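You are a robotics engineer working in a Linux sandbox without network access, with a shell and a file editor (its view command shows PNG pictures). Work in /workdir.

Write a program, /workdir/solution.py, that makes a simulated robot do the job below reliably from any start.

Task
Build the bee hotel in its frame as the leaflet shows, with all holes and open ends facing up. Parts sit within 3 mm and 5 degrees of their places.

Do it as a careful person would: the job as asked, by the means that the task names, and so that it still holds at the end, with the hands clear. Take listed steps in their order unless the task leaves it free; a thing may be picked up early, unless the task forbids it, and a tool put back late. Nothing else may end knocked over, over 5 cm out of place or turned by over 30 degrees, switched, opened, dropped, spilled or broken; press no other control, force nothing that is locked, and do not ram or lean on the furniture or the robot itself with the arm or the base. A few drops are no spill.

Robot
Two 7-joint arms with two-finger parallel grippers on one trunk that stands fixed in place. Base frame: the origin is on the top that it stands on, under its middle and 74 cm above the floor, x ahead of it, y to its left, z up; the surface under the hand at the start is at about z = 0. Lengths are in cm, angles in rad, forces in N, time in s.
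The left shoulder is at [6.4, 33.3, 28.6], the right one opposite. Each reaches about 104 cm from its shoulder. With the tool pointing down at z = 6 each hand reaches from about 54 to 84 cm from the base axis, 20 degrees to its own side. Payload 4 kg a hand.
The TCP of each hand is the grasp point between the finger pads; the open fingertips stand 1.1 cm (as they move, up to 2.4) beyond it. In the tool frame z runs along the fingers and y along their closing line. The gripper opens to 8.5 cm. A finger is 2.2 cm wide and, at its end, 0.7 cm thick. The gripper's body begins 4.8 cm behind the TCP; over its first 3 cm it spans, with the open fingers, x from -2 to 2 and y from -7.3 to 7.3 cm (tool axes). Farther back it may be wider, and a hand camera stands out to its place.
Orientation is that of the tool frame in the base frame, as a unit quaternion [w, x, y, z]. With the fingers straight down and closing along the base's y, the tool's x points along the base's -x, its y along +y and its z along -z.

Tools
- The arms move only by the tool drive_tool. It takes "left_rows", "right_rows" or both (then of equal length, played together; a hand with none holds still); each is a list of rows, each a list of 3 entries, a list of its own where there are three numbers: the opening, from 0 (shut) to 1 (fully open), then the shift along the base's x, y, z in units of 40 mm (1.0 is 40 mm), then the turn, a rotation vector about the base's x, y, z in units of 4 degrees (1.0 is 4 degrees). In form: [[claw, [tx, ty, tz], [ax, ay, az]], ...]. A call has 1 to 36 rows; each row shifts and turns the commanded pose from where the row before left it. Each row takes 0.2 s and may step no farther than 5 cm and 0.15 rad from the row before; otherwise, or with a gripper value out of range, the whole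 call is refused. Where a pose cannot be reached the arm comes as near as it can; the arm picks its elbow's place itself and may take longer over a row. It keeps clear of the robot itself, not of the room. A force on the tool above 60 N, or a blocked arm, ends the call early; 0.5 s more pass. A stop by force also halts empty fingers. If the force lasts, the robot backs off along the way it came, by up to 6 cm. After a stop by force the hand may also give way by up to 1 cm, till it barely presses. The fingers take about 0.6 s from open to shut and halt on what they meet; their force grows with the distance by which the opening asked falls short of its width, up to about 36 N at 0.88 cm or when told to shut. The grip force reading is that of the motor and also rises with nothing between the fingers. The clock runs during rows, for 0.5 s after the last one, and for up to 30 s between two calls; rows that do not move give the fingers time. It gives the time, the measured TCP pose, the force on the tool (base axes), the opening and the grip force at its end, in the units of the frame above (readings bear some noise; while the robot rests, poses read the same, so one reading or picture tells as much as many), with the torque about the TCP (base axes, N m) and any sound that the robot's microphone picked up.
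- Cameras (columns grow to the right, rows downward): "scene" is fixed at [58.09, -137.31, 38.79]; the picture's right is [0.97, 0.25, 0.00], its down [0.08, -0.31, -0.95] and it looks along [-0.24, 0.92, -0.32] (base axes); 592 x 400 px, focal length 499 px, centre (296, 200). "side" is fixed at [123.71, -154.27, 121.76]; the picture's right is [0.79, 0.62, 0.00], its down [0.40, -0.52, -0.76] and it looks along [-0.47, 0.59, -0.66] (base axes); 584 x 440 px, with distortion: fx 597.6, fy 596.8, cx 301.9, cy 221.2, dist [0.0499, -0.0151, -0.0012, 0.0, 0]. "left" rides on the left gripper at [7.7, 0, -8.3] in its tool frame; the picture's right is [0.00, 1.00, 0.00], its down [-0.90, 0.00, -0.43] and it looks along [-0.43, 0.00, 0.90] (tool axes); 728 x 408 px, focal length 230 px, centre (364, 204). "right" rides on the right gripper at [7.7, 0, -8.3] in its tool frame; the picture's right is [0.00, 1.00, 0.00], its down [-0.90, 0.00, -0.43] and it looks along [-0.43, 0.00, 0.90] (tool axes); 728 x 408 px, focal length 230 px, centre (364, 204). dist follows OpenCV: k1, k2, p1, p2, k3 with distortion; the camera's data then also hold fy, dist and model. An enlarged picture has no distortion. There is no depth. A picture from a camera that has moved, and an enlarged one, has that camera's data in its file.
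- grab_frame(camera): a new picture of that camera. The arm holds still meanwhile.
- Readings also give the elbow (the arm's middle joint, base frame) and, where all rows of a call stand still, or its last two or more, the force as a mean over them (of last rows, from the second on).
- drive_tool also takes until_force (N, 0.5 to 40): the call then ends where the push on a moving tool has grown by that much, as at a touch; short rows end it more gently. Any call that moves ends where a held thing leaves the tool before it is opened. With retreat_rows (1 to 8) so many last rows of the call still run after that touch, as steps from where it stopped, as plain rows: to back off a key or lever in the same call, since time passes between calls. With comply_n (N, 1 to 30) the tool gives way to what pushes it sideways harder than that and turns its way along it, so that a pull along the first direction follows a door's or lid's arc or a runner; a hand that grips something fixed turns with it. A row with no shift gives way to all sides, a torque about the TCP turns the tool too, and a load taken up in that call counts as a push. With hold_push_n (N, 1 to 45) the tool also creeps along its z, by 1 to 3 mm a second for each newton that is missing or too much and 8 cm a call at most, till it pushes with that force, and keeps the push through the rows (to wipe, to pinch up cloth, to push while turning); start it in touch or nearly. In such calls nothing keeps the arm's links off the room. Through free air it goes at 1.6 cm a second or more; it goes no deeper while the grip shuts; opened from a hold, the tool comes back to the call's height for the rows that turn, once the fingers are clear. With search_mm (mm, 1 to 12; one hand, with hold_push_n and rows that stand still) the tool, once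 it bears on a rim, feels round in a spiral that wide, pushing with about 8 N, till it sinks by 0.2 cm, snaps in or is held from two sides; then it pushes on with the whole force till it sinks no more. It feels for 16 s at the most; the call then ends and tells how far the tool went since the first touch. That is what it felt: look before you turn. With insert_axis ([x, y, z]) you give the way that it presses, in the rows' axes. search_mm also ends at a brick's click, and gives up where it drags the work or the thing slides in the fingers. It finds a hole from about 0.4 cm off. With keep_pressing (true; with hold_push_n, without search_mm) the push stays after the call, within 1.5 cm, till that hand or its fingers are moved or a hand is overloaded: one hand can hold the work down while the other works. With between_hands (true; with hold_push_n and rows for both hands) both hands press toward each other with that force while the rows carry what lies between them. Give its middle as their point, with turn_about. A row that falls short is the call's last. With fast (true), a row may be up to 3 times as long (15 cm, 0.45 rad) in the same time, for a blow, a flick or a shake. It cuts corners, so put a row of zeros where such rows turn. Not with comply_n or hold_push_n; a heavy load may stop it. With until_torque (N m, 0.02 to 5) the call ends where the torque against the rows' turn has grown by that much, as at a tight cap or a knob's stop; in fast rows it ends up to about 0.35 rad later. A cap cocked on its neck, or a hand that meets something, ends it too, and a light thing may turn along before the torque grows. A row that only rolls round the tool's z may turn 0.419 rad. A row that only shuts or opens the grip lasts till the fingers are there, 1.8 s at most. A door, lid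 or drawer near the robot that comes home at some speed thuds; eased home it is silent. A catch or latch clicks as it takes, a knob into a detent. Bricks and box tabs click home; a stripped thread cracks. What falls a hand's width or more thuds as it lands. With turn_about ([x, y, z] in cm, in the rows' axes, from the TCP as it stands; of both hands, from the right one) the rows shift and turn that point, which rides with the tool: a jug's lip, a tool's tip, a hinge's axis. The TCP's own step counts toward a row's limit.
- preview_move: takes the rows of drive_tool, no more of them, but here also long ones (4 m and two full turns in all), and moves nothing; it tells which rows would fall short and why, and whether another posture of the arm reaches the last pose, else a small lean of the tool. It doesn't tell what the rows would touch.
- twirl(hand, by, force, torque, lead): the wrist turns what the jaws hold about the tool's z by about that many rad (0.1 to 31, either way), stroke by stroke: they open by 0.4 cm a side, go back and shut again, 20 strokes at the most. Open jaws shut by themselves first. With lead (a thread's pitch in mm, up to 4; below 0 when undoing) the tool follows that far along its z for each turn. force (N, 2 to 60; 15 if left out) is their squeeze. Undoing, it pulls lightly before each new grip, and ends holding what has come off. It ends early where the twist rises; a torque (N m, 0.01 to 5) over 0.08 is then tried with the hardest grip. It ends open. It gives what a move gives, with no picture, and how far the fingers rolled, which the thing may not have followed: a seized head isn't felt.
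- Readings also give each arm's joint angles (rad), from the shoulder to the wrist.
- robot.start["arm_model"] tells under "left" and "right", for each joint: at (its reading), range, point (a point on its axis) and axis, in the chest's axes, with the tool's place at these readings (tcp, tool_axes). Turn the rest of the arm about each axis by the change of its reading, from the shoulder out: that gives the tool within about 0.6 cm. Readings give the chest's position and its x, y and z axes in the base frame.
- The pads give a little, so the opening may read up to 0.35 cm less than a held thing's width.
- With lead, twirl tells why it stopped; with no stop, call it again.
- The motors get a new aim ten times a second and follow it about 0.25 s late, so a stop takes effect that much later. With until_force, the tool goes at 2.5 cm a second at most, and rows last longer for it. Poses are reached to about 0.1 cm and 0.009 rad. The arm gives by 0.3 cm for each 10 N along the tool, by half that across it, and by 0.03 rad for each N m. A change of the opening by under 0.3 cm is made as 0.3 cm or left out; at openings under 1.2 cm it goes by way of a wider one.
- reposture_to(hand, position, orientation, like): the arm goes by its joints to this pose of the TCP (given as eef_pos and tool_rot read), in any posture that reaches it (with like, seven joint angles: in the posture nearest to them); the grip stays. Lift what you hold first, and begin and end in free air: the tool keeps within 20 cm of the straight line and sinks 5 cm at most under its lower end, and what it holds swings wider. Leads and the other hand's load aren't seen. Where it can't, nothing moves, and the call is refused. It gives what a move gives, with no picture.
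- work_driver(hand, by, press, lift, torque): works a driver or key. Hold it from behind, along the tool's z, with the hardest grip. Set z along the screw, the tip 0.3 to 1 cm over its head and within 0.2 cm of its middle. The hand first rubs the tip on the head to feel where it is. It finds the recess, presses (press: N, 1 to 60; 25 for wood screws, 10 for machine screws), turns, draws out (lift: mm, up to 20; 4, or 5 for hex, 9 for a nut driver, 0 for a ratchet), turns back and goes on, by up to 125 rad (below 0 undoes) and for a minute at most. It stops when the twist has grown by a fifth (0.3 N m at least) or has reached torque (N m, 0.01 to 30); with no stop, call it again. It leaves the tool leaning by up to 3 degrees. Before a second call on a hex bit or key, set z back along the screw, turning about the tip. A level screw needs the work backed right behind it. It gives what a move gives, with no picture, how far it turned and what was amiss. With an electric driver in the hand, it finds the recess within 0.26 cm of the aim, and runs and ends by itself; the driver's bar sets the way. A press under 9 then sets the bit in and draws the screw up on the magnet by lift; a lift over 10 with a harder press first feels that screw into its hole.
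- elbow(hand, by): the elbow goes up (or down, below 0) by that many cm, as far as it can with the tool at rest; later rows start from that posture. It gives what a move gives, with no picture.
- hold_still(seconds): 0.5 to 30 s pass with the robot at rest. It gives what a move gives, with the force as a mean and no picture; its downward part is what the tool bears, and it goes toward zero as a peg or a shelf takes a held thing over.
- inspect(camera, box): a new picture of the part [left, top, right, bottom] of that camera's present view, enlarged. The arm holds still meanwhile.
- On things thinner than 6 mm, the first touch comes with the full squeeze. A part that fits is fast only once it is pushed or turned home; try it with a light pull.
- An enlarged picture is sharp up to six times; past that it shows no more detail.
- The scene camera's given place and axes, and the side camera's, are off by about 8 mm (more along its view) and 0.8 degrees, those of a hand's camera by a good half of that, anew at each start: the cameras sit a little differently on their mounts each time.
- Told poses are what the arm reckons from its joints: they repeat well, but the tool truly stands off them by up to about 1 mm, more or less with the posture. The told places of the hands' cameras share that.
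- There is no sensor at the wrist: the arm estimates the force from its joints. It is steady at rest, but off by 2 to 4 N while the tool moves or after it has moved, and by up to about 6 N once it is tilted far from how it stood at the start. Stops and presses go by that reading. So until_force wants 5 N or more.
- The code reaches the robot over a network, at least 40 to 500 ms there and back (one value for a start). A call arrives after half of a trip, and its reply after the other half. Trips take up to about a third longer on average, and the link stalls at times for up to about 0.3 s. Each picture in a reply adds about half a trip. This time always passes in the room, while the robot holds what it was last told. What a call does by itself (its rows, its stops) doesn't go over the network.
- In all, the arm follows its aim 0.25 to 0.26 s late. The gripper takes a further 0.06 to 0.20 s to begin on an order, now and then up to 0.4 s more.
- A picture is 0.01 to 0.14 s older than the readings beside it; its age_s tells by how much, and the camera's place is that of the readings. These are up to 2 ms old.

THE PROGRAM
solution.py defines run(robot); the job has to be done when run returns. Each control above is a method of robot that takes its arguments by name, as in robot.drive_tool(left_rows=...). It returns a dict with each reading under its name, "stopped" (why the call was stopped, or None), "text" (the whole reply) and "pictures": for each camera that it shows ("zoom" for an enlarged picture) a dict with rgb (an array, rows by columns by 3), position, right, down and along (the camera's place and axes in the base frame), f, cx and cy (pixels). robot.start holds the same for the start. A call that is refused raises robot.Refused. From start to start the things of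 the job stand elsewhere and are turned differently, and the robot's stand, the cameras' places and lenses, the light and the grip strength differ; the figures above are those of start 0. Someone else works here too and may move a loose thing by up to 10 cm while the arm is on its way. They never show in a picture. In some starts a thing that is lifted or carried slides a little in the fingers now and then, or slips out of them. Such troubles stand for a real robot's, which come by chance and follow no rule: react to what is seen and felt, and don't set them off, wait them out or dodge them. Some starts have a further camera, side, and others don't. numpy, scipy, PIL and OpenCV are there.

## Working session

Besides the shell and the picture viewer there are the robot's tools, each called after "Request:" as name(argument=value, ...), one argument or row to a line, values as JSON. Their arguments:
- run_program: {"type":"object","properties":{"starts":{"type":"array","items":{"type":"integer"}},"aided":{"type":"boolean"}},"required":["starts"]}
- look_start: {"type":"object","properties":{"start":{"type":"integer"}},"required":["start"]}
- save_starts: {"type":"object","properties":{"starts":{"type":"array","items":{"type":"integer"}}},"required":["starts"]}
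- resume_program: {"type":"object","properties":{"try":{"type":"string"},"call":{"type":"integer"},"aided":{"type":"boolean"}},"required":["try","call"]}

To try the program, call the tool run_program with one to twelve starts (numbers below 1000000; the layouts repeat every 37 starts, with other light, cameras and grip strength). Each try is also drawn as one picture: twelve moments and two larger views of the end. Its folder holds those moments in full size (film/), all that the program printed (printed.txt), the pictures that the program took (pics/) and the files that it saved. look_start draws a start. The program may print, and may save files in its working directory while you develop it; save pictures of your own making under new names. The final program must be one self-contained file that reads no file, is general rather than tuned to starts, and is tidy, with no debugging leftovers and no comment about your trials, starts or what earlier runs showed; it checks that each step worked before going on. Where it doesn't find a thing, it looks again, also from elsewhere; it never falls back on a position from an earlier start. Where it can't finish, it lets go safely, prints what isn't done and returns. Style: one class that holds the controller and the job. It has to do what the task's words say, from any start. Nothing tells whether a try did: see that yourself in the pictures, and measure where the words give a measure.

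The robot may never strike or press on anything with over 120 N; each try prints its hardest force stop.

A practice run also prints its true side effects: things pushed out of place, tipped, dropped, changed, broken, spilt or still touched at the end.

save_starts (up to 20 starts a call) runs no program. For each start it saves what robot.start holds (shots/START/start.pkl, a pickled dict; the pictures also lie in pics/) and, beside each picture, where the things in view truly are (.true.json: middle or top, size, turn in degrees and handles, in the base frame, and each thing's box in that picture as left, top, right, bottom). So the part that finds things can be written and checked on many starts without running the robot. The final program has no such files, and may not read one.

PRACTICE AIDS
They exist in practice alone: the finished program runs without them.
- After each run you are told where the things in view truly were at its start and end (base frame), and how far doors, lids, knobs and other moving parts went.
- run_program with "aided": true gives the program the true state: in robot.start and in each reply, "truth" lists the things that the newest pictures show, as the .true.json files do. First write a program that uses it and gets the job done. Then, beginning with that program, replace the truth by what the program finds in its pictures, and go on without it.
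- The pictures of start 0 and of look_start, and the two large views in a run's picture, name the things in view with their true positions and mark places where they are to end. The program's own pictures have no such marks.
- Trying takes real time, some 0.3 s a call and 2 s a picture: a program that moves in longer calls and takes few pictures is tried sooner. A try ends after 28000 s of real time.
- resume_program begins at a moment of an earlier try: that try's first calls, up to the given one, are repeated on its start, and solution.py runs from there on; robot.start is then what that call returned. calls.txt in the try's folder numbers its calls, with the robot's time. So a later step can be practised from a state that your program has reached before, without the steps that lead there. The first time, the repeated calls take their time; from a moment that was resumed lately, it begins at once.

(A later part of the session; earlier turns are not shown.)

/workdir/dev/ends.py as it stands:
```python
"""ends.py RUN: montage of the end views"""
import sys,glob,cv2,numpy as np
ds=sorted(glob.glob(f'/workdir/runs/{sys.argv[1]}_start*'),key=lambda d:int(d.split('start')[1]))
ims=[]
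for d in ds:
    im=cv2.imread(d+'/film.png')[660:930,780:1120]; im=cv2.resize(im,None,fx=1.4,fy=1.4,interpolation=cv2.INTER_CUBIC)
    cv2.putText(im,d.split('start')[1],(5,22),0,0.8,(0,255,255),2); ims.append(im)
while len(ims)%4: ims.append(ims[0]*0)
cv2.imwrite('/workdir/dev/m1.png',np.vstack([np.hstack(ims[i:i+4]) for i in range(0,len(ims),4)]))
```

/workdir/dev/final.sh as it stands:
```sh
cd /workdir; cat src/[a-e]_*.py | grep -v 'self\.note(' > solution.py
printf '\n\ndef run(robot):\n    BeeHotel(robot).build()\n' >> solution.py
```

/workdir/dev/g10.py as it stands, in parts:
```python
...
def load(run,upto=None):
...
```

Request:
run_program(
  starts=[62,193,210,304],
)

```text
start 62: the program ran to its end; ended at 1301 s after 634 calls; force stops 0; side effects: none; picture: runs/055_start62/film.png
truly, at the start (base frame, cm): grooved shelf board middle [31.5, -79.0, 3.6], turned 90.0 degrees; plain shelf board middle [26.5, -79.0, 3.6], turned 90.0 degrees; divider board middle [36.5, -83.7, 3.6], turned 90.0 degrees; drilled block middle [43.7, -1.4, 3.7], turned 175.0 degrees; roof board middle [21.5, -79.0, 5.0], turned 90.0 degrees; divider board middle [36.5, -74.3, 3.6], turned 90.0 degrees; drilled block middle [3.9, -16.7, 3.7], turned 172.0 degrees; roof board middle [16.5, -79.0, 5.0], turned 90.0 degrees; lacewing block middle [47.8, -29.5, 3.7], turned 130.0 degrees; cane plate middle [45.7, -81.5, 1.7], turned -98.0 degrees; thick bamboo cane middle [13.3, -38.0, 4.5], turned 165.0 degrees; thin bamboo cane middle [19.0, -29.5, 4.5], turned 90.0 degrees; thin bamboo cane middle [25.0, -23.7, 4.5], turned 90.0 degrees; thick bamboo cane middle [46.3, -19.9, 4.5], turned 15.0 degrees; thick bamboo cane middle [30.8, -30.1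, 4.5], turned 64.0 degrees; thin bamboo cane middle [19.0, -17.9, 4.5], turned 90.0 degrees
truly, at the end (base frame, cm): grooved shelf board middle [36.2, -49.1, 4.2], turned 90.0 degrees; plain shelf board middle [27.7, -49.1, 4.2], turned 90.0 degrees; divider board middle [39.2, -46.1, 4.2], turned 180.0 degrees; drilled block middle [39.2, -55.0, 4.9], turned 90.0 degrees; roof board middle [22.8, -55.5, 5.6], turned 125.0 degrees; divider board middle [39.2, -52.1, 4.2], turned 180.0 degrees; drilled block middle [39.2, -43.2, 4.9], turned -90.0 degrees; roof board middle [22.9, -42.7, 5.6], turned -125.0 degrees; lacewing block middle [39.3, -49.0, 4.9], turned 90.0 degrees; cane plate middle [31.9, -49.1, 7.3], turned -90.0 degrees; thick bamboo cane middle [30.1, -42.8, 5.7], turned 149.0 degrees; thin bamboo cane middle [33.8, -42.7, 5.7], turned -16.0 degrees; thin bamboo cane middle [33.8, -51.9, 5.7], turned -30.0 degrees; thick bamboo cane middle [33.8, -46.3, 5.7], turned -90.0 degrees; thick bamboo cane middle [30.1, -51.9, 5.7], turned -11.0 degrees; thin bamboo cane middle [30.0, -55.4, 5.7], turned -90.0 degrees
The bee hotel is built.

start 193: the program ran to its end; ended at 1395 s after 689 calls; force stops 0; side effects: none; picture: runs/055_start193/film.png
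truly, at the start (base frame, cm): grooved shelf board middle [41.5, -79.0, 3.6], turned 90.0 degrees; plain shelf board middle [36.5, -79.0, 3.6], turned 90.0 degrees; divider board middle [46.5, -83.7, 3.6], turned 90.0 degrees; drilled block middle [57.6, -37.9, 3.7], turned -77.0 degrees; roof board middle [31.5, -79.0, 5.0], turned 90.0 degrees; divider board middle [46.5, -74.3, 3.6], turned 90.0 degrees; drilled block middle [42.7, -2.7, 3.7], turned 152.0 degrees; roof board middle [26.5, -79.0, 5.0], turned 90.0 degrees; lacewing block middle [16.9, -21.7, 3.7], turned 96.0 degrees; cane plate middle [54.9, -74.8, 1.7], turned -109.0 degrees; thick bamboo cane middle [38.9, -26.5, 4.5], turned 177.0 degrees; thin bamboo cane middle [29.0, -29.5, 4.5], turned 90.0 degrees; thin bamboo cane middle [35.0, -23.7, 4.5], turned 90.0 degrees; thick bamboo cane middle [10.1, -39.9, 4.5], turned 9.0 degrees; thick bamboo cane middle [23.1, -24.7, 4.5], turned 119.0 degrees; thin bamboo cane middle [29.0, -17.9, 4.5], turned 90.0 degrees
truly, at the end (base frame, cm): grooved shelf board middle [46.4, -49.0, 4.2], turned 90.0 degrees; plain shelf board middle [37.8, -49.0, 4.2], turned 90.0 degrees; divider board middle [49.4, -46.0, 4.2], turned -180.0 degrees; drilled block middle [49.4, -54.8, 4.9], turned -90.0 degrees; roof board middle [33.1, -55.4, 5.6], turned 125.0 degrees; divider board middle [49.5, -51.9, 4.2], turned -179.0 degrees; drilled block middle [49.3, -43.1, 4.9], turned 90.0 degrees; roof board middle [33.0, -42.5, 5.6], turned -125.0 degrees; lacewing block middle [49.4, -48.9, 4.9], turned -90.0 degrees; cane plate middle [42.1, -48.9, 7.3], turned -90.0 degrees; thick bamboo cane middle [40.3, -51.8, 5.7], turned 101.0 degrees; thin bamboo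 cane middle [40.2, -46.1, 5.7], turned -14.0 degrees; thin bamboo cane middle [44.0, -51.8, 5.7], turned -14.0 degrees; thick bamboo cane middle [44.1, -55.2, 5.7], turned 93.0 degrees; thick bamboo cane middle [43.9, -46.1, 5.7], turned -1.0 degrees; thin bamboo cane middle [40.3, -55.3, 5.7], turned 15.0 degrees
The bee hotel is built.

start 210: the program ran to its end; ended at 1316 s after 626 calls; force stops 0; side effects: none; picture: runs/055_start210/film.png
truly, at the start (base frame, cm): grooved shelf board middle [31.5, -79.0, 3.6], turned 90.0 degrees; plain shelf board middle [26.5, -79.0, 3.6], turned 90.0 degrees; divider board middle [36.5, -83.7, 3.6], turned 90.0 degrees; drilled block middle [43.7, -1.4, 3.7], turned 175.0 degrees; roof board middle [21.5, -79.0, 5.0], turned 90.0 degrees; divider board middle [36.5, -74.3, 3.6], turned 90.0 degrees; drilled block middle [3.9, -16.7, 3.7], turned 172.0 degrees; roof board middle [16.5, -79.0, 5.0], turned 90.0 degrees; lacewing block middle [47.8, -29.5, 3.7], turned 130.0 degrees; cane plate middle [45.7, -81.5, 1.7], turned -98.0 degrees; thick bamboo cane middle [13.3, -38.0, 4.5], turned 165.0 degrees; thin bamboo cane middle [19.0, -29.5, 4.5], turned 90.0 degrees; thin bamboo cane middle [25.0, -23.7, 4.5], turned 90.0 degrees; thick bamboo cane middle [46.3, -19.9, 4.5], turned 15.0 degrees; thick bamboo cane middle [30.8, -30.1, 4.5], turned 64.0 degrees; thin bamboo cane middle [19.0, -17.9, 4.5], turned 90.0 degrees
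truly, at the end (base frame, cm): grooved shelf board middle [36.2, -49.0, 4.2], turned 90.0 degrees; plain shelf board middle [27.7, -49.0, 4.2], turned 90.0 degrees; divider board middle [39.2, -46.0, 4.2], turned 180.0 degrees; drilled block middle [39.2, -54.9, 4.9], turned 91.0 degrees; roof board middle [22.9, -55.4, 5.6], turned 125.0 degrees; divider board middle [39.2, -51.9, 4.2], turned -180.0 degrees; drilled block middle [39.3, -43.1, 4.9], turned -90.0 degrees; roof board middle [22.8, -42.6, 5.6], turned -125.0 degrees; lacewing block middle [39.3, -48.9, 4.9], turned 89.0 degrees; cane plate middle [32.0, -49.0, 7.3], turned -89.0 degrees; thick bamboo cane middle [30.0, -42.7, 5.7], turned 150.0 degrees; thin bamboo cane middle [33.7, -42.7, 5.7], turned -15.0 degrees; thin bamboo cane middle [33.8, -51.7, 5.7], turned -30.0 degrees; thick bamboo cane middle [33.8, -46.2, 5.7], turned -90.0 degrees; thick bamboo cane middle [30.1, -51.8, 5.7], turned -11.0 degrees; thin bamboo cane middle [30.1, -55.4, 5.7], turned -44.0 degrees
The bee hotel is built.

start 304: the program ran to its end; ended at 1312 s after 648 calls; force stops 0; side effects: none; picture: runs/055_start304/film.png
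truly, at the start (base frame, cm): grooved shelf board middle [41.5, -79.0, 3.6], turned 90.0 degrees; plain shelf board middle [36.5, -79.0, 3.6], turned 90.0 degrees; divider board middle [46.5, -83.7, 3.6], turned 90.0 degrees; drilled block middle [57.6, -37.9, 3.7], turned -77.0 degrees; roof board middle [31.5, -79.0, 5.0], turned 90.0 degrees; divider board middle [46.5, -74.3, 3.6], turned 90.0 degrees; drilled block middle [42.7, -2.7, 3.7], turned 152.0 degrees; roof board middle [26.5, -79.0, 5.0], turned 90.0 degrees; lacewing block middle [16.9, -21.7, 3.7], turned 96.0 degrees; cane plate middle [54.9, -74.8, 1.7], turned -109.0 degrees; thick bamboo cane middle [38.9, -26.5, 4.5], turned 177.0 degrees; thin bamboo cane middle [29.0, -29.5, 4.5], turned 90.0 degrees; thin bamboo cane middle [35.0, -23.7, 4.5], turned 90.0 degrees; thick bamboo cane middle [10.1, -39.9, 4.5], turned 9.0 degrees; thick bamboo cane middle [23.1, -24.7, 4.5], turned 119.0 degrees; thin bamboo cane middle [29.0, -17.9, 4.5], turned 90.0 degrees
truly, at the end (base frame, cm): grooved shelf board middle [46.4, -48.9, 4.2], turned 90.0 degrees; plain shelf board middle [37.8, -49.0, 4.2], turned 90.0 degrees; divider board middle [49.4, -46.0, 4.2], turned -180.0 degrees; drilled block middle [49.4, -54.9, 4.9], turned -90.0 degrees; roof board middle [33.1, -55.4, 5.6], turned 125.0 degrees; divider board middle [49.5, -51.9, 4.2], turned -180.0 degrees; drilled block middle [49.4, -43.1, 4.9], turned 90.0 degrees; roof board middle [33.0, -42.6, 5.6], turned -125.0 degrees; lacewing block middle [49.4, -49.0, 4.9], turned -89.0 degrees; cane plate middle [42.1, -48.9, 7.3], turned -90.0 degrees; thick bamboo cane middle [40.3, -51.8, 5.7], turned 102.0 degrees; thin bamboo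 cane middle [40.2, -46.2, 5.7], turned -15.0 degrees; thin bamboo cane middle [43.9, -51.8, 5.7], turned -15.0 degrees; thick bamboo cane middle [44.0, -55.3, 5.7], turned 19.0 degrees; thick bamboo cane middle [44.0, -46.2, 5.7], turned -1.0 degrees; thin bamboo cane middle [40.3, -55.3, 5.7], turned 15.0 degrees
The bee hotel is built.
```

```bash
cd /workdir; python dev/g14.py 055; grep -H '^!\|LOST\|STOP\|FAILED' runs/055_*/notes.txt | cut -c1-200; python - <<'EOF'
import pickle,glob
for f in sorted(glob.glob('runs/055_*/trace.pkl')):
    T=pickle.load(open(f,'rb'))
    print(f,sum(t[2].get('until_force')==20 and t[1]>8 for t in T),[(t[0],t[1],t[4],t[10][:60]) for t in T if t[10] and t[2].get('until_force')==20])
EOF
```

```text
055_start193 [ 53. -49.] [-33.9   5.9] 3.8 30 0.62 | moved [-6.3  0.7] 7 6
055_start210 [ 43. -49.] [-29.2  -1.5] -4.3 24 0.77 | moved [-6.8  1.8] 10 5
055_start304 [ 53. -48.] [-33.5   5.1] -2.7 20 0.36 | moved [-4.7 -0.7] 6 6
055_start62 [ 44. -49.] [-29.8  -1.8] -2.7 20 0.69 | moved [-5.8  0.3] 6 4
runs/055_start193/notes.txt:! unwind [-1.68  0.08 -1.54  2.24  0.1   0.9   1.28] #24
runs/055_start210/notes.txt:! unwind [-0.24  0.26 -1.75  2.36  0.34  0.86  1.72] #85
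runs/055_start210/notes.txt:! unwind [-0.58  0.32  0.76  2.46  0.11  0.87  0.56] #159
runs/055_start304/notes.txt:! unwind [-1.56  0.31 -1.66  2.24  0.38  0.97  0.88] #24
runs/055_start62/notes.txt:! unwind [-0.11  0.42 -1.78  2.36  0.52  0.94  1.44] #79
runs/055_start62/notes.txt:! take failed [ 0.   -0.   -1.95] #155
runs/055_start62/notes.txt:! unwind [ 1.52 -0.43  2.21  2.16  0.37  0.74 -1.91] #213
runs/055_start193/trace.pkl 4 []
runs/055_start210/trace.pkl 11 [('step11', 23, [3.47, -45.54, 13.64], 'stopped in row 21 (right hand): the force on the tool change')]
runs/055_start304/trace.pkl 4 []
runs/055_start62/trace.pkl 9 []
```

```bash
cd /workdir; rm -rf dev/src_055; cp -r src dev/src_055; sh dev/final.sh; awk 'length>120' solution.py; python -c "import solution"; python -m pyflakes solution.py 2>&1 | head; grep -n "note\|open(\|pickle\|truth\|print(" solution.py; diff dev/final_B.py solution.py; python - <<'EOF'
import ast,re
s=open('/workdir/solution.py').read(); t=ast.parse(s)
names=[n.name for n in ast.walk(t) if isinstance(n,ast.FunctionDef)]+[x.id for n in t.body if isinstance(n,ast.Assign) for tt in n.targets for x in ast.walk(tt) if isinstance(x,ast.Name)]
print('unused:',[n for n in names if len(re.findall(r'\b'+n+r'\b',s))<2])
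EOF
cp solution.py dev/final_C.py
```

```text
python3.13: No module named pyflakes
1877:                print(f"{loss}; looking for it")
1907:            print(f"Stopping: {trouble}")
1910:        print("Not done: " + ", ".join(step.shape.name for step in undone) if undone else "The bee hotel is built.")
14c14
< from scipy.ndimage import grey_closing
---
> from scipy.ndimage import gaussian_filter1d, grey_closing
670a671,679
> def outline_along(view, axes, near):
>     """How far out along the x of the axes a rounded edge ends: there the colour stops changing."""
>     outward = near + span(0.18, 0.004)
>     points = np.dstack(np.broadcast_arrays(outward, span(0.8 * near, 0.05)[:, None], 0.0))
>     profile = sample(view.image, project(view, apply(axes, points))[0]).mean(axis=0)
>     slope = np.linalg.norm(np.gradient(profile, axis=0), axis=1)
>     return outward[gaussian_filter1d(slope, 4, order=1).argmin()]
> 
> 
1180c1189,1190
<         """Up, across and down to the goal, over the tops of all parts; tells whether the tool got there."""
---
>         """Up, across and down to the goal, over the tops of all parts; tells whether the tool got there.
>         Near the arm's column, where the leaflet may leave little room, it goes slowly and by feel."""
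1185a1196,1197
>         if detour:
>             options["until_force"] = 20
1582,1588c1594,1597
<         points, tangents = visible_edges(view, seen, [])
<         planes, miss, _ = match_edges(view, points, tangents, 0.1)
<         local = apply(inverse(seen.pose), points)
<         beyond = -miss * np.sign(dot(planes, (points - seen.pose[:3, 3]) * (1, 1, 0)))
<         sides = [beyond[side * local[:, axis] > 2.3] for axis in (0, 1) for side in (-1, 1)]
<         excess = [np.median(side) if len(side) else 0.0 for side in sides]
<         if sum(excess[:2]) + block.shape.length > sum(excess[2:]) + block.shape.width:
---
>         front, left, back, right = (
>             outline_along(view, seen.pose @ level(z=block.shape.height - 0.1, yaw=yaw), block.shape.width / 2)
>             for yaw in range(0, 360, 90))
>         if front + back > left + right:
unused: ['run', '__init__']
```

Request:
run_program(
  starts=[64,66,68,70,72,94,97,99,259,262,267,271],
)

```text
start 64: the program ran to its end; ended at 1555 s after 743 calls; force stops 1, the hardest at 89 N; side effects: none; picture: runs/056_start64/film.png
truly, at the start (base frame, cm): grooved shelf board middle [41.5, -79.0, 3.6], turned 90.0 degrees; plain shelf board middle [36.5, -79.0, 3.6], turned 90.0 degrees; divider board middle [46.5, -83.7, 3.6], turned 90.0 degrees; drilled block middle [15.5, -35.1, 3.7], turned -120.0 degrees; roof board middle [31.5, -79.0, 5.0], turned 90.0 degrees; divider board middle [46.5, -74.3, 3.6], turned 90.0 degrees; drilled block middle [11.4, -13.1, 3.7], turned 50.0 degrees; roof board middle [26.5, -79.0, 5.0], turned 90.0 degrees; lacewing block middle [40.8, -25.2, 3.7], turned 83.0 degrees; cane plate middle [54.9, -83.7, 1.7], turned 74.0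 degrees; thick bamboo cane middle [52.9, -22.2, 4.5], turned -115.0 degrees; thin bamboo cane middle [29.0, -29.5, 4.5], turned 90.0 degrees; thin bamboo cane middle [35.0, -23.7, 4.5], turned 90.0 degrees; thick bamboo cane middle [51.3, -33.1, 4.5], turned 58.0 degrees; thick bamboo cane middle [46.1, -32.2, 4.5], turned -95.0 degrees; thin bamboo cane middle [29.0, -17.9, 4.5], turned 90.0 degrees
truly, at the end (base frame, cm): grooved shelf board middle [46.5, -48.8, 4.2], turned 90.0 degrees; plain shelf board middle [37.8, -48.9, 4.2], turned 90.0 degrees; divider board middle [49.5, -45.9, 4.2], turned -180.0 degrees; drilled block middle [49.4, -43.0, 4.9], turned -90.0 degrees; roof board middle [33.1, -55.3, 5.6], turned 125.0 degrees; divider board middle [49.4, -51.8, 4.2], turned -180.0 degrees; drilled block middle [49.5, -54.7, 4.9], turned -90.0 degrees; roof board middle [33.0, -42.5, 5.6], turned -125.0 degrees; lacewing block middle [49.4, -48.8, 4.9], turned -88.0 degrees; cane plate middle [42.1, -48.9, 7.3], turned 90.0 degrees; thick bamboo cane middle [40.3, -42.6, 5.7], turned -145.0 degrees; thin bamboo cane middle [40.2, -46.1, 5.7], turned -14.0 degrees; thin bamboo cane middle [44.0, -51.7, 5.7], turned -14.0 degrees; thick bamboo cane middle [43.9, -46.1, 5.7], turned -33.0 degrees; thick bamboo cane middle [40.3, -51.8, 5.7], turned -172.0 degrees; thin bamboo cane middle [40.3, -55.2, 5.7], turned 15.0 degrees
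the cane plate slipped out of the fingers; looking for it
The bee hotel is built.

start 66: the program ran to its end; ended at 1319 s after 634 calls; force stops 0; side effects: none; picture: runs/056_start66/film.png
truly, at the start (base frame, cm): grooved shelf board middle [36.5, -74.0, 3.6], turned 90.0 degrees; plain shelf board middle [31.5, -74.0, 3.6], turned 90.0 degrees; divider board middle [41.5, -78.7, 3.6], turned 90.0 degrees; drilled block middle [24.3, 0.4, 3.7], turned -172.0 degrees; roof board middle [26.5, -74.0, 5.0], turned 90.0 degrees; divider board middle [41.5, -69.3, 3.6], turned 90.0 degrees; drilled block middle [49.4, -11.3, 3.7], turned 69.0 degrees; roof board middle [21.5, -74.0, 5.0], turned 90.0 degrees; lacewing block middle [42.7, 4.4, 3.7], turned -90.0 degrees; cane plate middle [49.4, -76.5, 1.7], turned 87.0 degrees; thick bamboo cane middle [18.2, -35.5, 4.5], turned -9.0 degrees; thin bamboo cane middle [24.0, -24.5, 4.5], turned 90.0 degrees; thin bamboo cane middle [30.0, -18.7, 4.5], turned 90.0 degrees; thick bamboo cane middle [17.1, -12.0, 4.5], turned -72.0 degrees; thick bamboo cane middle [9.7, -23.2, 4.5], turned 88.0 degrees; thin bamboo cane middle [24.0, -12.9, 4.5], turned 90.0 degrees
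truly, at the end (base frame, cm): grooved shelf board middle [41.3, -44.0, 4.2], turned 90.0 degrees; plain shelf board middle [32.7, -44.0, 4.2], turned 90.0 degrees; divider board middle [44.3, -41.0, 4.2], turned -180.0 degrees; drilled block middle [44.3, -38.1, 4.9], turned 91.0 degrees; roof board middle [28.0, -50.4, 5.6], turned 125.0 degrees; divider board middle [44.3, -46.9, 4.2], turned -180.0 degrees; drilled block middle [44.3, -49.8, 4.9], turned 90.0 degrees; roof board middle [27.9, -37.6, 5.6], turned 55.0 degrees; lacewing block middle [44.3, -43.9, 4.9], turned 90.0 degrees; cane plate middle [37.0, -43.9, 7.3], turned 90.0 degrees; thick bamboo cane middle [35.2, -37.7, 5.7], turned -23.0 degrees; thin bamboo cane middle [38.9, -37.6, 5.7], turned 105.0 degrees; thin bamboo cane middle [35.2, -41.2, 5.7], turned -30.0 degrees; thick bamboo cane middle [38.9, -41.2, 5.7], turned 144.0 degrees; thick bamboo cane middle [38.9, -50.3, 5.7], turned 72.0 degrees; thin bamboo cane middle [38.8, -46.7, 5.7], turned -45.0 degrees
The bee hotel is built.

start 68: the program ran to its end; ended at 1398 s after 681 calls; force stops 0; side effects: none; picture: runs/056_start68/film.png
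truly, at the start (base frame, cm): grooved shelf board middle [36.5, -74.0, 3.6], turned 90.0 degrees; plain shelf board middle [31.5, -74.0, 3.6], turned 90.0 degrees; divider board middle [41.5, -78.7, 3.6], turned 90.0 degrees; drilled block middle [44.5, 1.5, 3.7], turned -26.0 degrees; roof board middle [26.5, -74.0, 5.0], turned 90.0 degrees; divider board middle [41.5, -69.3, 3.6], turned 90.0 degrees; drilled block middle [48.1, -12.9, 3.7], turned 122.0 degrees; roof board middle [21.5, -74.0, 5.0], turned 90.0 degrees; lacewing block middle [32.8, 0.4, 3.7], turned 48.0 degrees; cane plate middle [52.4, -73.6, 1.7], turned 92.0 degrees; thick bamboo cane middle [53.0, -26.6, 4.5], turned -22.0 degrees; thin bamboo cane middle [24.0, -24.5, 4.5], turned 90.0 degrees; thin bamboo cane middle [30.0, -18.7, 4.5], turned 90.0 degrees; thick bamboo cane middle [16.2, -39.5, 4.5], turned -15.0 degrees; thick bamboo cane middle [9.8, -10.3, 4.5], turned -71.0 degrees; thin bamboo cane middle [24.0, -12.9, 4.5], turned 90.0 degrees
truly, at the end (base frame, cm): grooved shelf board middle [41.4, -44.0, 4.2], turned 90.0 degrees; plain shelf board middle [32.8, -43.9, 4.2], turned 90.0 degrees; divider board middle [44.4, -41.0, 4.2], turned -180.0 degrees; drilled block middle [44.3, -38.1, 4.9], turned -90.0 degrees; roof board middle [28.0, -50.4, 5.6], turned 125.0 degrees; divider board middle [44.4, -46.9, 4.2], turned -180.0 degrees; drilled block middle [44.4, -49.8, 4.9], turned 90.0 degrees; roof board middle [28.1, -37.5, 5.6], turned 55.0 degrees; lacewing block middle [44.4, -43.9, 4.9], turned -89.0 degrees; cane plate middle [37.0, -44.0, 7.3], turned 90.0 degrees; thick bamboo cane middle [35.2, -46.7, 5.7], turned -112.0 degrees; thin bamboo cane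 middle [39.0, -37.7, 5.7], turned 105.0 degrees; thin bamboo cane middle [35.3, -41.2, 5.7], turned -30.0 degrees; thick bamboo cane middle [38.9, -50.3, 5.7], turned 45.0 degrees; thick bamboo cane middle [35.3, -37.8, 5.7], turned -101.0 degrees; thin bamboo cane middle [38.9, -46.8, 5.7], turned -46.0 degrees
The bee hotel is built.

start 70: the program ran to its end; ended at 1172 s after 635 calls; force stops 0; side effects: none; picture: runs/056_start70/film.png
truly, at the start (base frame, cm): grooved shelf board middle [41.5, -79.0, 3.6], turned 90.0 degrees; plain shelf board middle [36.5, -79.0, 3.6], turned 90.0 degrees; divider board middle [46.5, -83.7, 3.6], turned 90.0 degrees; drilled block middle [22.9, -26.0, 3.7], turned -48.0 degrees; roof board middle [31.5, -79.0, 5.0], turned 90.0 degrees; divider board middle [46.5, -74.3, 3.6], turned 90.0 degrees; drilled block middle [49.2, -22.2, 3.7], turned 127.0 degrees; roof board middle [26.5, -79.0, 5.0], turned 90.0 degrees; lacewing block middle [48.4, -31.5, 3.7], turned -154.0 degrees; cane plate middle [56.0, -81.8, 1.7], turned 79.0 degrees; thick bamboo cane middle [40.5, -15.5, 4.5], turned 12.0 degrees; thin bamboo cane middle [29.0, -29.5, 4.5], turned 90.0 degrees; thin bamboo cane middle [35.0, -23.7, 4.5], turned 90.0 degrees; thick bamboo cane middle [32.3, -5.6, 4.5], turned -21.0 degrees; thick bamboo cane middle [55.2, -7.1, 4.5], turned -126.0 degrees; thin bamboo cane middle [29.0, -17.9, 4.5], turned 90.0 degrees
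truly, at the end (base frame, cm): grooved shelf board middle [46.4, -49.0, 4.2], turned 90.0 degrees; plain shelf board middle [37.8, -49.0, 4.2], turned 90.0 degrees; divider board middle [49.4, -46.1, 4.2], turned -180.0 degrees; drilled block middle [49.4, -43.1, 4.9], turned -90.0 degrees; roof board middle [33.0, -55.5, 5.6], turned 125.0 degrees; divider board middle [49.4, -51.9, 4.2], turned -180.0 degrees; drilled block middle [49.3, -54.8, 4.9], turned 90.0 degrees; roof board middle [33.0, -42.5, 5.6], turned -125.0 degrees; lacewing block middle [49.4, -48.9, 4.9], turned 90.0 degrees; cane plate middle [42.1, -49.0, 7.3], turned 90.0 degrees; thick bamboo cane middle [40.3, -51.8, 5.7], turned -93.0 degrees; thin bamboo cane middle [40.2, -46.2, 5.7], turned -14.0 degrees; thin bamboo cane middle [43.9, -51.8, 5.7], turned -15.0 degrees; thick bamboo cane middle [40.2, -42.7, 5.7], turned -66.0 degrees; thick bamboo cane middle [43.9, -46.2, 5.7], turned 114.0 degrees; thin bamboo cane middle [40.3, -55.3, 5.7], turned 15.0 degrees
The bee hotel is built.

start 72: the program ran to its end; ended at 1280 s after 639 calls; force stops 0; side effects: none; picture: runs/056_start72/film.png
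truly, at the start (base frame, cm): grooved shelf board middle [41.5, -69.0, 3.6], turned 90.0 degrees; plain shelf board middle [36.5, -69.0, 3.6], turned 90.0 degrees; divider board middle [46.5, -73.7, 3.6], turned 90.0 degrees; drilled block middle [21.5, -28.3, 3.7], turned 25.0 degrees; roof board middle [31.5, -69.0, 5.0], turned 90.0 degrees; divider board middle [46.5, -64.3, 3.6], turned 90.0 degrees; drilled block middle [55.8, -20.7, 3.7], turned -120.0 degrees; roof board middle [26.5, -69.0, 5.0], turned 90.0 degrees; lacewing block middle [53.8, -4.4, 3.7], turned -136.0 degrees; cane plate middle [56.6, -69.8, 1.7], turned 86.0 degrees; thick bamboo cane middle [53.2, 2.5, 4.5], turned -115.0 degrees; thin bamboo cane middle [29.0, -19.5, 4.5], turned 90.0 degrees; thin bamboo cane middle [35.0, -13.7, 4.5], turned 90.0 degrees; thick bamboo cane middle [21.8, -44.7, 4.5], turned 116.0 degrees; thick bamboo cane middle [12.1, -12.7, 4.5], turned 95.0 degrees; thin bamboo cane middle [29.0, -7.9, 4.5], turned 90.0 degrees
truly, at the end (base frame, cm): grooved shelf board middle [46.4, -39.0, 4.2], turned 90.0 degrees; plain shelf board middle [37.8, -39.1, 4.2], turned 90.0 degrees; divider board middle [49.4, -36.1, 4.2], turned -179.0 degrees; drilled block middle [49.3, -33.2, 4.9], turned -88.0 degrees; roof board middle [33.0, -45.5, 5.6], turned 125.0 degrees; divider board middle [49.4, -41.9, 4.2], turned -180.0 degrees; drilled block middle [49.4, -44.8, 4.9], turned 90.0 degrees; roof board middle [33.0, -32.6, 5.6], turned -125.0 degrees; lacewing block middle [49.4, -39.0, 4.9], turned 90.0 degrees; cane plate middle [42.1, -39.0, 7.3], turned 90.0 degrees; thick bamboo cane middle [43.9, -36.2, 5.7], turned 125.0 degrees; thin bamboo cane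 middle [40.2, -36.2, 5.7], turned -31.0 degrees; thin bamboo cane middle [43.9, -41.8, 5.7], turned -32.0 degrees; thick bamboo cane middle [40.3, -41.8, 5.7], turned -155.0 degrees; thick bamboo cane middle [43.9, -45.3, 5.7], turned -115.0 degrees; thin bamboo cane middle [40.2, -45.3, 5.7], turned 0.0 degrees
The bee hotel is built.

start 94: the program ran to its end; ended at 1310 s after 644 calls; force stops 0; side effects: none; picture: runs/056_start94/film.png
truly, at the start (base frame, cm): grooved shelf board middle [36.5, -79.0, 3.6], turned 90.0 degrees; plain shelf board middle [31.5, -79.0, 3.6], turned 90.0 degrees; divider board middle [41.5, -83.7, 3.6], turned 90.0 degrees; drilled block middle [15.6, -17.0, 3.7], turned -154.0 degrees; roof board middle [26.5, -79.0, 5.0], turned 90.0 degrees; divider board middle [41.5, -74.3, 3.6], turned 90.0 degrees; drilled block middle [27.7, -3.2, 3.7], turned 161.0 degrees; roof board middle [21.5, -79.0, 5.0], turned 90.0 degrees; lacewing block middle [40.5, -23.3, 3.7], turned 144.0 degrees; cane plate middle [49.2, -82.7, 1.7], turned 88.0 degrees; thick bamboo cane middle [13.7, -35.2, 4.5], turned 106.0 degrees; thin bamboo cane middle [24.0, -29.5, 4.5], turned 90.0 degrees; thin bamboo cane middle [30.0, -23.7, 4.5], turned 90.0 degrees; thick bamboo cane middle [41.7, -14.7, 4.5], turned 48.0 degrees; thick bamboo cane middle [49.2, -30.6, 4.5], turned -111.0 degrees; thin bamboo cane middle [24.0, -17.9, 4.5], turned 90.0 degrees
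truly, at the end (base frame, cm): grooved shelf board middle [41.3, -49.0, 4.2], turned 90.0 degrees; plain shelf board middle [32.7, -49.0, 4.2], turned 90.0 degrees; divider board middle [44.3, -46.1, 4.2], turned -180.0 degrees; drilled block middle [44.2, -43.2, 4.9], turned 90.0 degrees; roof board middle [27.9, -55.4, 5.6], turned 125.0 degrees; divider board middle [44.4, -51.9, 4.2], turned -180.0 degrees; drilled block middle [44.3, -54.8, 4.9], turned 89.0 degrees; roof board middle [27.9, -42.6, 5.6], turned -125.0 degrees; lacewing block middle [44.4, -49.0, 4.9], turned 90.0 degrees; cane plate middle [37.0, -49.0, 7.3], turned 90.0 degrees; thick bamboo cane middle [38.9, -55.3, 5.7], turned 76.0 degrees; thin bamboo cane middle [38.8, -42.8, 5.7], turned -15.0 degrees; thin bamboo cane middle [35.2, -46.2, 5.7], turned -15.0 degrees; thick bamboo cane middle [38.8, -46.2, 5.7], turned -73.0 degrees; thick bamboo cane middle [35.1, -51.8, 5.7], turned 173.0 degrees; thin bamboo cane middle [38.9, -51.8, 5.7], turned -45.0 degrees
The bee hotel is built.

start 97: the program ran to its end; ended at 1511 s after 766 calls; force stops 0; side effects: none; picture: runs/056_start97/film.png
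truly, at the start (base frame, cm): grooved shelf board middle [36.5, -74.0, 3.6], turned 90.0 degrees; plain shelf board middle [31.5, -74.0, 3.6], turned 90.0 degrees; divider board middle [41.5, -78.7, 3.6], turned 90.0 degrees; drilled block middle [13.4, -21.3, 3.7], turned 176.0 degrees; roof board middle [26.5, -74.0, 5.0], turned 90.0 degrees; divider board middle [41.5, -69.3, 3.6], turned 90.0 degrees; drilled block middle [26.0, 6.8, 3.7], turned 61.0 degrees; roof board middle [21.5, -74.0, 5.0], turned 90.0 degrees; lacewing block middle [39.1, -9.3, 3.7], turned -68.0 degrees; cane plate middle [50.5, -71.9, 1.7], turned 93.0 degrees; thick bamboo cane middle [34.5, -2.0, 4.5], turned 8.0 degrees; thin bamboo cane middle [24.0, -24.5, 4.5], turned 90.0 degrees; thin bamboo cane middle [30.0, -18.7, 4.5], turned 90.0 degrees; thick bamboo cane middle [16.9, -36.5, 4.5], turned 120.0 degrees; thick bamboo cane middle [53.9, -0.5, 4.5], turned 78.0 degrees; thin bamboo cane middle [24.0, -12.9, 4.5], turned 90.0 degrees
truly, at the end (base frame, cm): grooved shelf board middle [41.5, -44.1, 4.2], turned 90.0 degrees; plain shelf board middle [32.9, -44.1, 4.2], turned 90.0 degrees; divider board middle [44.5, -41.1, 4.2], turned -180.0 degrees; drilled block middle [44.5, -38.2, 4.9], turned 90.0 degrees; roof board middle [28.1, -50.5, 5.6], turned 125.0 degrees; divider board middle [44.5, -47.0, 4.2], turned -180.0 degrees; drilled block middle [44.4, -49.9, 4.9], turned -90.0 degrees; roof board middle [28.1, -37.7, 5.6], turned -125.0 degrees; lacewing block middle [44.4, -44.2, 4.9], turned 90.0 degrees; cane plate middle [37.2, -44.1, 7.3], turned 90.0 degrees; thick bamboo cane middle [39.0, -41.3, 5.7], turned -126.0 degrees; thin bamboo cane middle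 [39.0, -37.8, 5.7], turned -31.0 degrees; thin bamboo cane middle [35.4, -41.4, 5.7], turned -30.0 degrees; thick bamboo cane middle [39.0, -50.4, 5.7], turned 166.0 degrees; thick bamboo cane middle [35.3, -37.8, 5.7], turned 34.0 degrees; thin bamboo cane middle [39.1, -46.9, 5.7], turned -45.0 degrees
The bee hotel is built.

start 99: the program ran to its end; ended at 1428 s after 654 calls; force stops 0; side effects: none; picture: runs/056_start99/film.png
truly, at the start (base frame, cm): grooved shelf board middle [31.5, -79.0, 3.6], turned 90.0 degrees; plain shelf board middle [26.5, -79.0, 3.6], turned 90.0 degrees; divider board middle [36.5, -83.7, 3.6], turned 90.0 degrees; drilled block middle [43.7, -1.4, 3.7], turned 175.0 degrees; roof board middle [21.5, -79.0, 5.0], turned 90.0 degrees; divider board middle [36.5, -74.3, 3.6], turned 90.0 degrees; drilled block middle [3.9, -16.7, 3.7], turned 172.0 degrees; roof board middle [16.5, -79.0, 5.0], turned 90.0 degrees; lacewing block middle [47.8, -29.5, 3.7], turned 130.0 degrees; cane plate middle [45.7, -81.5, 1.7], turned -98.0 degrees; thick bamboo cane middle [13.3, -38.0, 4.5], turned 165.0 degrees; thin bamboo cane middle [19.0, -29.5, 4.5], turned 90.0 degrees; thin bamboo cane middle [25.0, -23.7, 4.5], turned 90.0 degrees; thick bamboo cane middle [46.3, -19.9, 4.5], turned 15.0 degrees; thick bamboo cane middle [30.8, -30.1, 4.5], turned 64.0 degrees; thin bamboo cane middle [19.0, -17.9, 4.5], turned 90.0 degrees
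truly, at the end (base frame, cm): grooved shelf board middle [36.5, -48.8, 4.2], turned 90.0 degrees; plain shelf board middle [27.9, -48.8, 4.2], turned 90.0 degrees; divider board middle [39.5, -45.9, 4.2], turned 180.0 degrees; drilled block middle [39.5, -54.6, 4.9], turned 91.0 degrees; roof board middle [23.1, -55.4, 5.6], turned 125.0 degrees; divider board middle [39.5, -51.7, 4.2], turned -180.0 degrees; drilled block middle [39.5, -42.9, 4.9], turned -90.0 degrees; roof board middle [23.0, -42.5, 5.6], turned -125.0 degrees; lacewing block middle [39.5, -48.8, 4.9], turned 90.0 degrees; cane plate middle [32.2, -48.9, 7.3], turned -90.0 degrees; thick bamboo cane middle [30.3, -42.6, 5.7], turned 150.0 degrees; thin bamboo cane middle [34.0, -42.6, 5.7], turned -15.0 degrees; thin bamboo cane middle [34.0, -51.7, 5.7], turned -30.0 degrees; thick bamboo cane middle [34.0, -46.1, 5.7], turned -90.0 degrees; thick bamboo cane middle [30.4, -51.7, 5.7], turned -11.0 degrees; thin bamboo cane middle [30.4, -55.2, 5.7], turned 0.0 degrees
The bee hotel is built.

start 259: the program ran to its end; ended at 1213 s after 631 calls; force stops 0; side effects: none; picture: runs/056_start259/film.png
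truly, at the start (base frame, cm): grooved shelf board middle [41.5, -79.0, 3.6], turned 90.0 degrees; plain shelf board middle [36.5, -79.0, 3.6], turned 90.0 degrees; divider board middle [46.5, -83.7, 3.6], turned 90.0 degrees; drilled block middle [17.6, -18.2, 3.7], turned 24.0 degrees; roof board middle [31.5, -79.0, 5.0], turned 90.0 degrees; divider board middle [46.5, -74.3, 3.6], turned 90.0 degrees; drilled block middle [18.5, -42.2, 3.7], turned -82.0 degrees; roof board middle [26.5, -79.0, 5.0], turned 90.0 degrees; lacewing block middle [49.1, -19.5, 3.7], turned -154.0 degrees; cane plate middle [55.7, -80.1, 1.7], turned 87.0 degrees; thick bamboo cane middle [42.3, -29.8, 4.5], turned -79.0 degrees; thin bamboo cane middle [29.0, -29.5, 4.5], turned 90.0 degrees; thin bamboo cane middle [35.0, -23.7, 4.5], turned 90.0 degrees; thick bamboo cane middle [24.3, -19.0, 4.5], turned -38.0 degrees; thick bamboo cane middle [58.9, -10.6, 4.5], turned 53.0 degrees; thin bamboo cane middle [29.0, -17.9, 4.5], turned 90.0 degrees
truly, at the end (base frame, cm): grooved shelf board middle [46.3, -49.0, 4.2], turned 90.0 degrees; plain shelf board middle [37.7, -49.0, 4.2], turned 90.0 degrees; divider board middle [49.2, -46.0, 4.2], turned -180.0 degrees; drilled block middle [49.2, -54.7, 4.9], turned -90.0 degrees; roof board middle [32.9, -55.5, 5.6], turned 125.0 degrees; divider board middle [49.3, -51.9, 4.2], turned -180.0 degrees; drilled block middle [49.4, -43.2, 4.9], turned -90.0 degrees; roof board middle [32.9, -42.6, 5.6], turned -125.0 degrees; lacewing block middle [49.3, -49.0, 4.9], turned 90.0 degrees; cane plate middle [42.0, -49.0, 7.3], turned 90.0 degrees; thick bamboo cane middle [40.1, -51.8, 5.7], turned -154.0 degrees; thin bamboo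 cane middle [40.2, -46.3, 5.7], turned -15.0 degrees; thin bamboo cane middle [43.9, -51.9, 5.7], turned -15.0 degrees; thick bamboo cane middle [43.8, -46.2, 5.7], turned -173.0 degrees; thick bamboo cane middle [40.2, -42.7, 5.7], turned 38.0 degrees; thin bamboo cane middle [40.1, -55.4, 5.7], turned 15.0 degrees
The bee hotel is built.

start 262: the program ran to its end; ended at 1368 s after 628 calls; force stops 0; side effects: none; picture: runs/056_start262/film.png
truly, at the start (base frame, cm): grooved shelf board middle [41.5, -79.0, 3.6], turned 90.0 degrees; plain shelf board middle [36.5, -79.0, 3.6], turned 90.0 degrees; divider board middle [46.5, -83.7, 3.6], turned 90.0 degrees; drilled block middle [15.4, -36.4, 3.7], turned -127.0 degrees; roof board middle [31.5, -79.0, 5.0], turned 90.0 degrees; divider board middle [46.5, -74.3, 3.6], turned 90.0 degrees; drilled block middle [23.1, -16.5, 3.7], turned 95.0 degrees; roof board middle [26.5, -79.0, 5.0], turned 90.0 degrees; lacewing block middle [44.1, -0.9, 3.7], turned 153.0 degrees; cane plate middle [55.7, -84.7, 1.7], turned -97.0 degrees; thick bamboo cane middle [20.0, -59.3, 4.5], turned -57.0 degrees; thin bamboo cane middle [29.0, -29.5, 4.5], turned 90.0 degrees; thin bamboo cane middle [35.0, -23.7, 4.5], turned 90.0 degrees; thick bamboo cane middle [42.4, -19.1, 4.5], turned 113.0 degrees; thick bamboo cane middle [48.9, -31.2, 4.5], turned 149.0 degrees; thin bamboo cane middle [29.0, -17.9, 4.5], turned 90.0 degrees
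truly, at the end (base frame, cm): grooved shelf board middle [46.3, -49.1, 4.2], turned 90.0 degrees; plain shelf board middle [37.8, -49.1, 4.2], turned 90.0 degrees; divider board middle [49.3, -46.1, 4.2], turned 180.0 degrees; drilled block middle [49.3, -43.2, 4.9], turned -90.0 degrees; roof board middle [33.0, -55.5, 5.6], turned 125.0 degrees; divider board middle [49.3, -51.9, 4.2], turned -180.0 degrees; drilled block middle [49.3, -54.9, 4.9], turned 90.0 degrees; roof board middle [33.0, -42.6, 5.6], turned -125.0 degrees; lacewing block middle [49.4, -49.0, 4.9], turned 89.0 degrees; cane plate middle [42.0, -49.1, 7.3], turned -90.0 degrees; thick bamboo cane middle [40.2, -42.8, 5.7], turned -87.0 degrees; thin bamboo cane middle [40.2, -46.3, 5.7], turned -14.0 degrees; thin bamboo cane middle [43.8, -51.9, 5.7], turned -15.0 degrees; thick bamboo cane middle [43.9, -46.3, 5.7], turned 11.0 degrees; thick bamboo cane middle [40.2, -52.0, 5.7], turned 76.0 degrees; thin bamboo cane middle [40.2, -55.5, 5.7], turned 14.0 degrees
The bee hotel is built.

start 267: the program ran to its end; ended at 1568 s after 715 calls; force stops 0; side effects: none; picture: runs/056_start267/film.png
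truly, at the start (base frame, cm): grooved shelf board middle [41.5, -79.0, 3.6], turned 90.0 degrees; plain shelf board middle [36.5, -79.0, 3.6], turned 90.0 degrees; divider board middle [46.5, -83.7, 3.6], turned 90.0 degrees; drilled block middle [57.6, -37.9, 3.7], turned -77.0 degrees; roof board middle [31.5, -79.0, 5.0], turned 90.0 degrees; divider board middle [46.5, -74.3, 3.6], turned 90.0 degrees; drilled block middle [42.7, -2.7, 3.7], turned 152.0 degrees; roof board middle [26.5, -79.0, 5.0], turned 90.0 degrees; lacewing block middle [16.9, -21.7, 3.7], turned 96.0 degrees; cane plate middle [54.9, -74.8, 1.7], turned -109.0 degrees; thick bamboo cane middle [38.9, -26.5, 4.5], turned 177.0 degrees; thin bamboo cane middle [29.0, -29.5, 4.5], turned 90.0 degrees; thin bamboo cane middle [35.0, -23.7, 4.5], turned 90.0 degrees; thick bamboo cane middle [10.1, -39.9, 4.5], turned 9.0 degrees; thick bamboo cane middle [23.1, -24.7, 4.5], turned 119.0 degrees; thin bamboo cane middle [29.0, -17.9, 4.5], turned 90.0 degrees
truly, at the end (base frame, cm): grooved shelf board middle [46.3, -49.0, 4.2], turned 90.0 degrees; plain shelf board middle [37.7, -48.9, 4.2], turned 90.0 degrees; divider board middle [49.3, -46.1, 4.2], turned 180.0 degrees; drilled block middle [49.2, -54.9, 4.9], turned -90.0 degrees; roof board middle [32.9, -55.4, 5.6], turned 125.0 degrees; divider board middle [49.3, -51.9, 4.2], turned 180.0 degrees; drilled block middle [49.2, -43.2, 4.9], turned 90.0 degrees; roof board middle [33.0, -42.5, 5.6], turned -125.0 degrees; lacewing block middle [49.2, -48.9, 4.9], turned -90.0 degrees; cane plate middle [42.0, -49.0, 7.3], turned -90.0 degrees; thick bamboo cane middle [40.1, -51.8, 5.7], turned 101.0 degrees; thin bamboo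 cane middle [40.1, -46.2, 5.7], turned -15.0 degrees; thin bamboo cane middle [43.8, -51.8, 5.7], turned -15.0 degrees; thick bamboo cane middle [43.9, -55.3, 5.7], turned 14.0 degrees; thick bamboo cane middle [43.9, -46.2, 5.7], turned -2.0 degrees; thin bamboo cane middle [40.1, -55.3, 5.7], turned -31.0 degrees
The bee hotel is built.

start 271: the program ran to its end; ended at 1476 s after 738 calls; force stops 0; side effects: none; picture: runs/056_start271/film.png
truly, at the start (base frame, cm): grooved shelf board middle [41.5, -79.0, 3.6], turned 90.0 degrees; plain shelf board middle [36.5, -79.0, 3.6], turned 90.0 degrees; divider board middle [46.5, -83.7, 3.6], turned 90.0 degrees; drilled block middle [20.0, -37.4, 3.7], turned -176.0 degrees; roof board middle [31.5, -79.0, 5.0], turned 90.0 degrees; divider board middle [46.5, -74.3, 3.6], turned 90.0 degrees; drilled block middle [50.1, -27.7, 3.7], turned 112.0 degrees; roof board middle [26.5, -79.0, 5.0], turned 90.0 degrees; lacewing block middle [17.3, -28.7, 3.7], turned 162.0 degrees; cane plate middle [55.8, -75.3, 1.7], turned 102.0 degrees; thick bamboo cane middle [24.4, -27.1, 4.5], turned -164.0 degrees; thin bamboo cane middle [29.0, -29.5, 4.5], turned 90.0 degrees; thin bamboo cane middle [35.0, -23.7, 4.5], turned 90.0 degrees; thick bamboo cane middle [22.1, -8.5, 4.5], turned -111.0 degrees; thick bamboo cane middle [38.9, -8.4, 4.5], turned 8.0 degrees; thin bamboo cane middle [29.0, -17.9, 4.5], turned 90.0 degrees
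truly, at the end (base frame, cm): grooved shelf board middle [46.5, -49.1, 4.2], turned 90.0 degrees; plain shelf board middle [37.9, -49.1, 4.2], turned 90.0 degrees; divider board middle [49.5, -46.2, 4.2], turned 180.0 degrees; drilled block middle [49.4, -43.4, 4.9], turned 90.0 degrees; roof board middle [33.1, -55.5, 5.6], turned 125.0 degrees; divider board middle [49.4, -52.1, 4.2], turned 180.0 degrees; drilled block middle [49.4, -54.9, 4.9], turned 90.0 degrees; roof board middle [33.2, -42.6, 5.6], turned 55.0 degrees; lacewing block middle [49.5, -49.2, 4.9], turned 90.0 degrees; cane plate middle [42.2, -49.1, 7.3], turned 90.0 degrees; thick bamboo cane middle [44.0, -55.5, 5.7], turned -75.0 degrees; thin bamboo cane middle [40.4, -46.4, 5.7], turned -12.0 degrees; thin bamboo cane middle [44.0, -51.9, 5.7], turned -14.0 degrees; thick bamboo cane middle [40.3, -42.9, 5.7], turned 173.0 degrees; thick bamboo cane middle [44.0, -46.4, 5.7], turned -112.0 degrees; thin bamboo cane middle [40.3, -55.5, 5.7], turned 14.0 degrees
The bee hotel is built.
```

```bash
cd /workdir/dev; python ends.py 056; cd ..; python - <<'EOF'
import glob,json,numpy as np
fs=sorted(glob.glob('runs/056_start64/pics/*.json'))
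print(len(fs)); print(json.load(open(fs[50])).keys())
out=[]
for f in fs:
    j=json.load(open(f))
    if 'right' in f: out.append('%s(%.0f,%.0f,%.0f)'%(f.split('/')[-1][:3],*j['position']))
print(' '.join(out))
EOF
grep -n "reposture" runs/056_start64/calls.txt
```

```text
334
dict_keys(['position', 'right', 'down', 'along', 'f', 'cx', 'cy', 'age_s'])
000(9,-66,41) 007(14,-70,35) 010(26,-65,35) 012(35,-57,35) 015(41,-46,35) 017(44,-34,35) 020(42,-22,35) 022(37,-11,35) 025(28,-2,35) 028(29,-49,29) 030(41,-61,29) 033(53,-49,29) 035(41,-37,29) 040(42,-87,22) 044(42,-87,14) 048(42,-77,22) 052(46,-57,22) 055(46,-57,21) 072(46,-57,21) 075(46,-57,22) 079(46,-57,21) 092(46,-57,21) 095(46,-57,22) 099(46,-57,21) 105(46,-57,20) 108(46,-57,22) 112(46,-56,22) 122(46,-56,21) 125(46,-56,23) 128(46,-55,22) 135(46,-55,22) 138(46,-55,23) 142(46,-55,22) 152(46,-55,21) 159(46,-55,23) 161(37,-87,22) 164(37,-87,15) 168(37,-87,17) 171(37,-80,19) 174(37,-77,23) 178(38,-57,23) 181(38,-57,22) 195(38,-57,21) 202(38,-57,22) 204(47,-82,22) 207(47,-82,14) 211(58,-62,19) 214(58,-61,22) 217(57,-52,22) 220(57,-52,21) 227(57,-52,20) 233(57,-52,22) 236(47,-92,22) 239(47,-91,14) 244(57,-62,19) 247(57,-61,22) 250(57,-46,22) 253(57,-46,21) 260(57,-46,20) 266(57,-46,22) 269(11,-12,26) 275(17,-6,20) 278(17,-6,14) 281(31,-18,18) 284(35,-23,19) 288(36,-24,24) 292(28,-48,19) 295(33,-53,23) 299(50,-64,22) 302(50,-64,22) 309(50,-64,21) 314(50,-64,21) 317(16,-35,26) 320(25,-41,16) 323(25,-41,11) 327(40,-37,14) 330(41,-36,16) 333(51,-35,19) 336(61,-43,19) 339(61,-43,18) 345(61,-43,17) 351(61,-43,17) 353(42,-17,21) 356(41,-17,15) 359(41,-17,19) 363(42,-35,19) 366(40,-41,21) 369(41,-43,24) 372(50,-57,25) 375(50,-57,23) 382(50,-57,21) 388(50,-57,22) 390(62,-86,22) 393(63,-86,12) 396(63,-86,16) 399(55,-79,16) 404(31,-77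,28) 407(45,-93,28) 409(64,-75,28) 411(49,-60,28) 413(55,-78,22) 416(55,-78,14) 419(55,-79,16) 423(51,-69,21) 426(50,-49,21) 429(50,-49,20) 435(50,-49,18) 441(50,-49,22) 444(54,-32,22) 447(54,-32,17) 450(41,-43,23) 453(37,-58,26) 456(42,-59,26) 459(42,-59,24) 469(42,-59,23) 476(42,-59,22) 478(59,-33,22) 481(59,-33,17) 484(44,-44,26) 488(44,-53,27) 491(44,-54,27) 494(44,-54,24) 501(44,-54,23) 508(44,-54,22) 510(60,-20,22) 513(60,-20,17) 517(48,-38,26) 520(48,-44,26) 523(48,-45,24) 527(48,-45,23) 534(48,-45,22) 536(16,-16,16) 540(16,-16,12) 543(29,-10,16) 546(38,-36,17) 549(45,-46,20) 552(54,-49,20) 555(54,-49,19) 562(54,-49,17) 569(54,-49,17) 571(37,-27,22) 574(37,-27,17) 577(37,-27,21) 581(31,-47,23) 584(35,-51,26) 587(39,-54,27) 590(40,-54,27) 593(41,-54,24) 597(40,-54,23) 604(40,-54,22) 607(43,-21,22) 610(42,-22,17) 613(42,-22,21) 617(44,-44,26) 620(44,-50,29) 623(44,-59,29) 626(44,-59,24) 629(44,-59,23) 636(44,-59,22) 639(36,-14,22) 642(36,-14,17) 645(36,-14,21) 649(35,-47,23) 652(41,-57,26) 655(45,-60,29) 658(46,-61,28) 661(46,-61,24) 664(46,-61,23) 671(46,-61,22) 674(42,-8,22) 677(42,-8,17) 680(42,-8,21) 684(50,-41,26) 687(50,-48,26) 690(50,-48,24) 695(49,-48,23) 702(49,-48,22) 704(51,-13,21) 707(51,-13,16) 711(50,-27,20) 714(45,-32,22) 717(41,-45,25) 720(42,-49,25) 723(42,-49,20) 728(42,-49,18) 734(42,-49,22) 736(32,-87,22) 739(32,-87,17) 742(32,-72,22) 745(37,-64,22) 748(38,-61,21) 755(37,-62,20) 761(37,-62,22) 763(27,-87,22) 766(27,-87,17) 770(31,-59,22) 773(31,-57,28) 776(37,-34,22) 779(37,-36,21) 784(37,-36,20) 790(37,-36,22) 793(29,-49,29) 797(41,-61,29) 799(53,-49,29) 801(41,-37,29)
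236:236 416.7 s reposture_to
736:736 1539.9 s reposture_to
```

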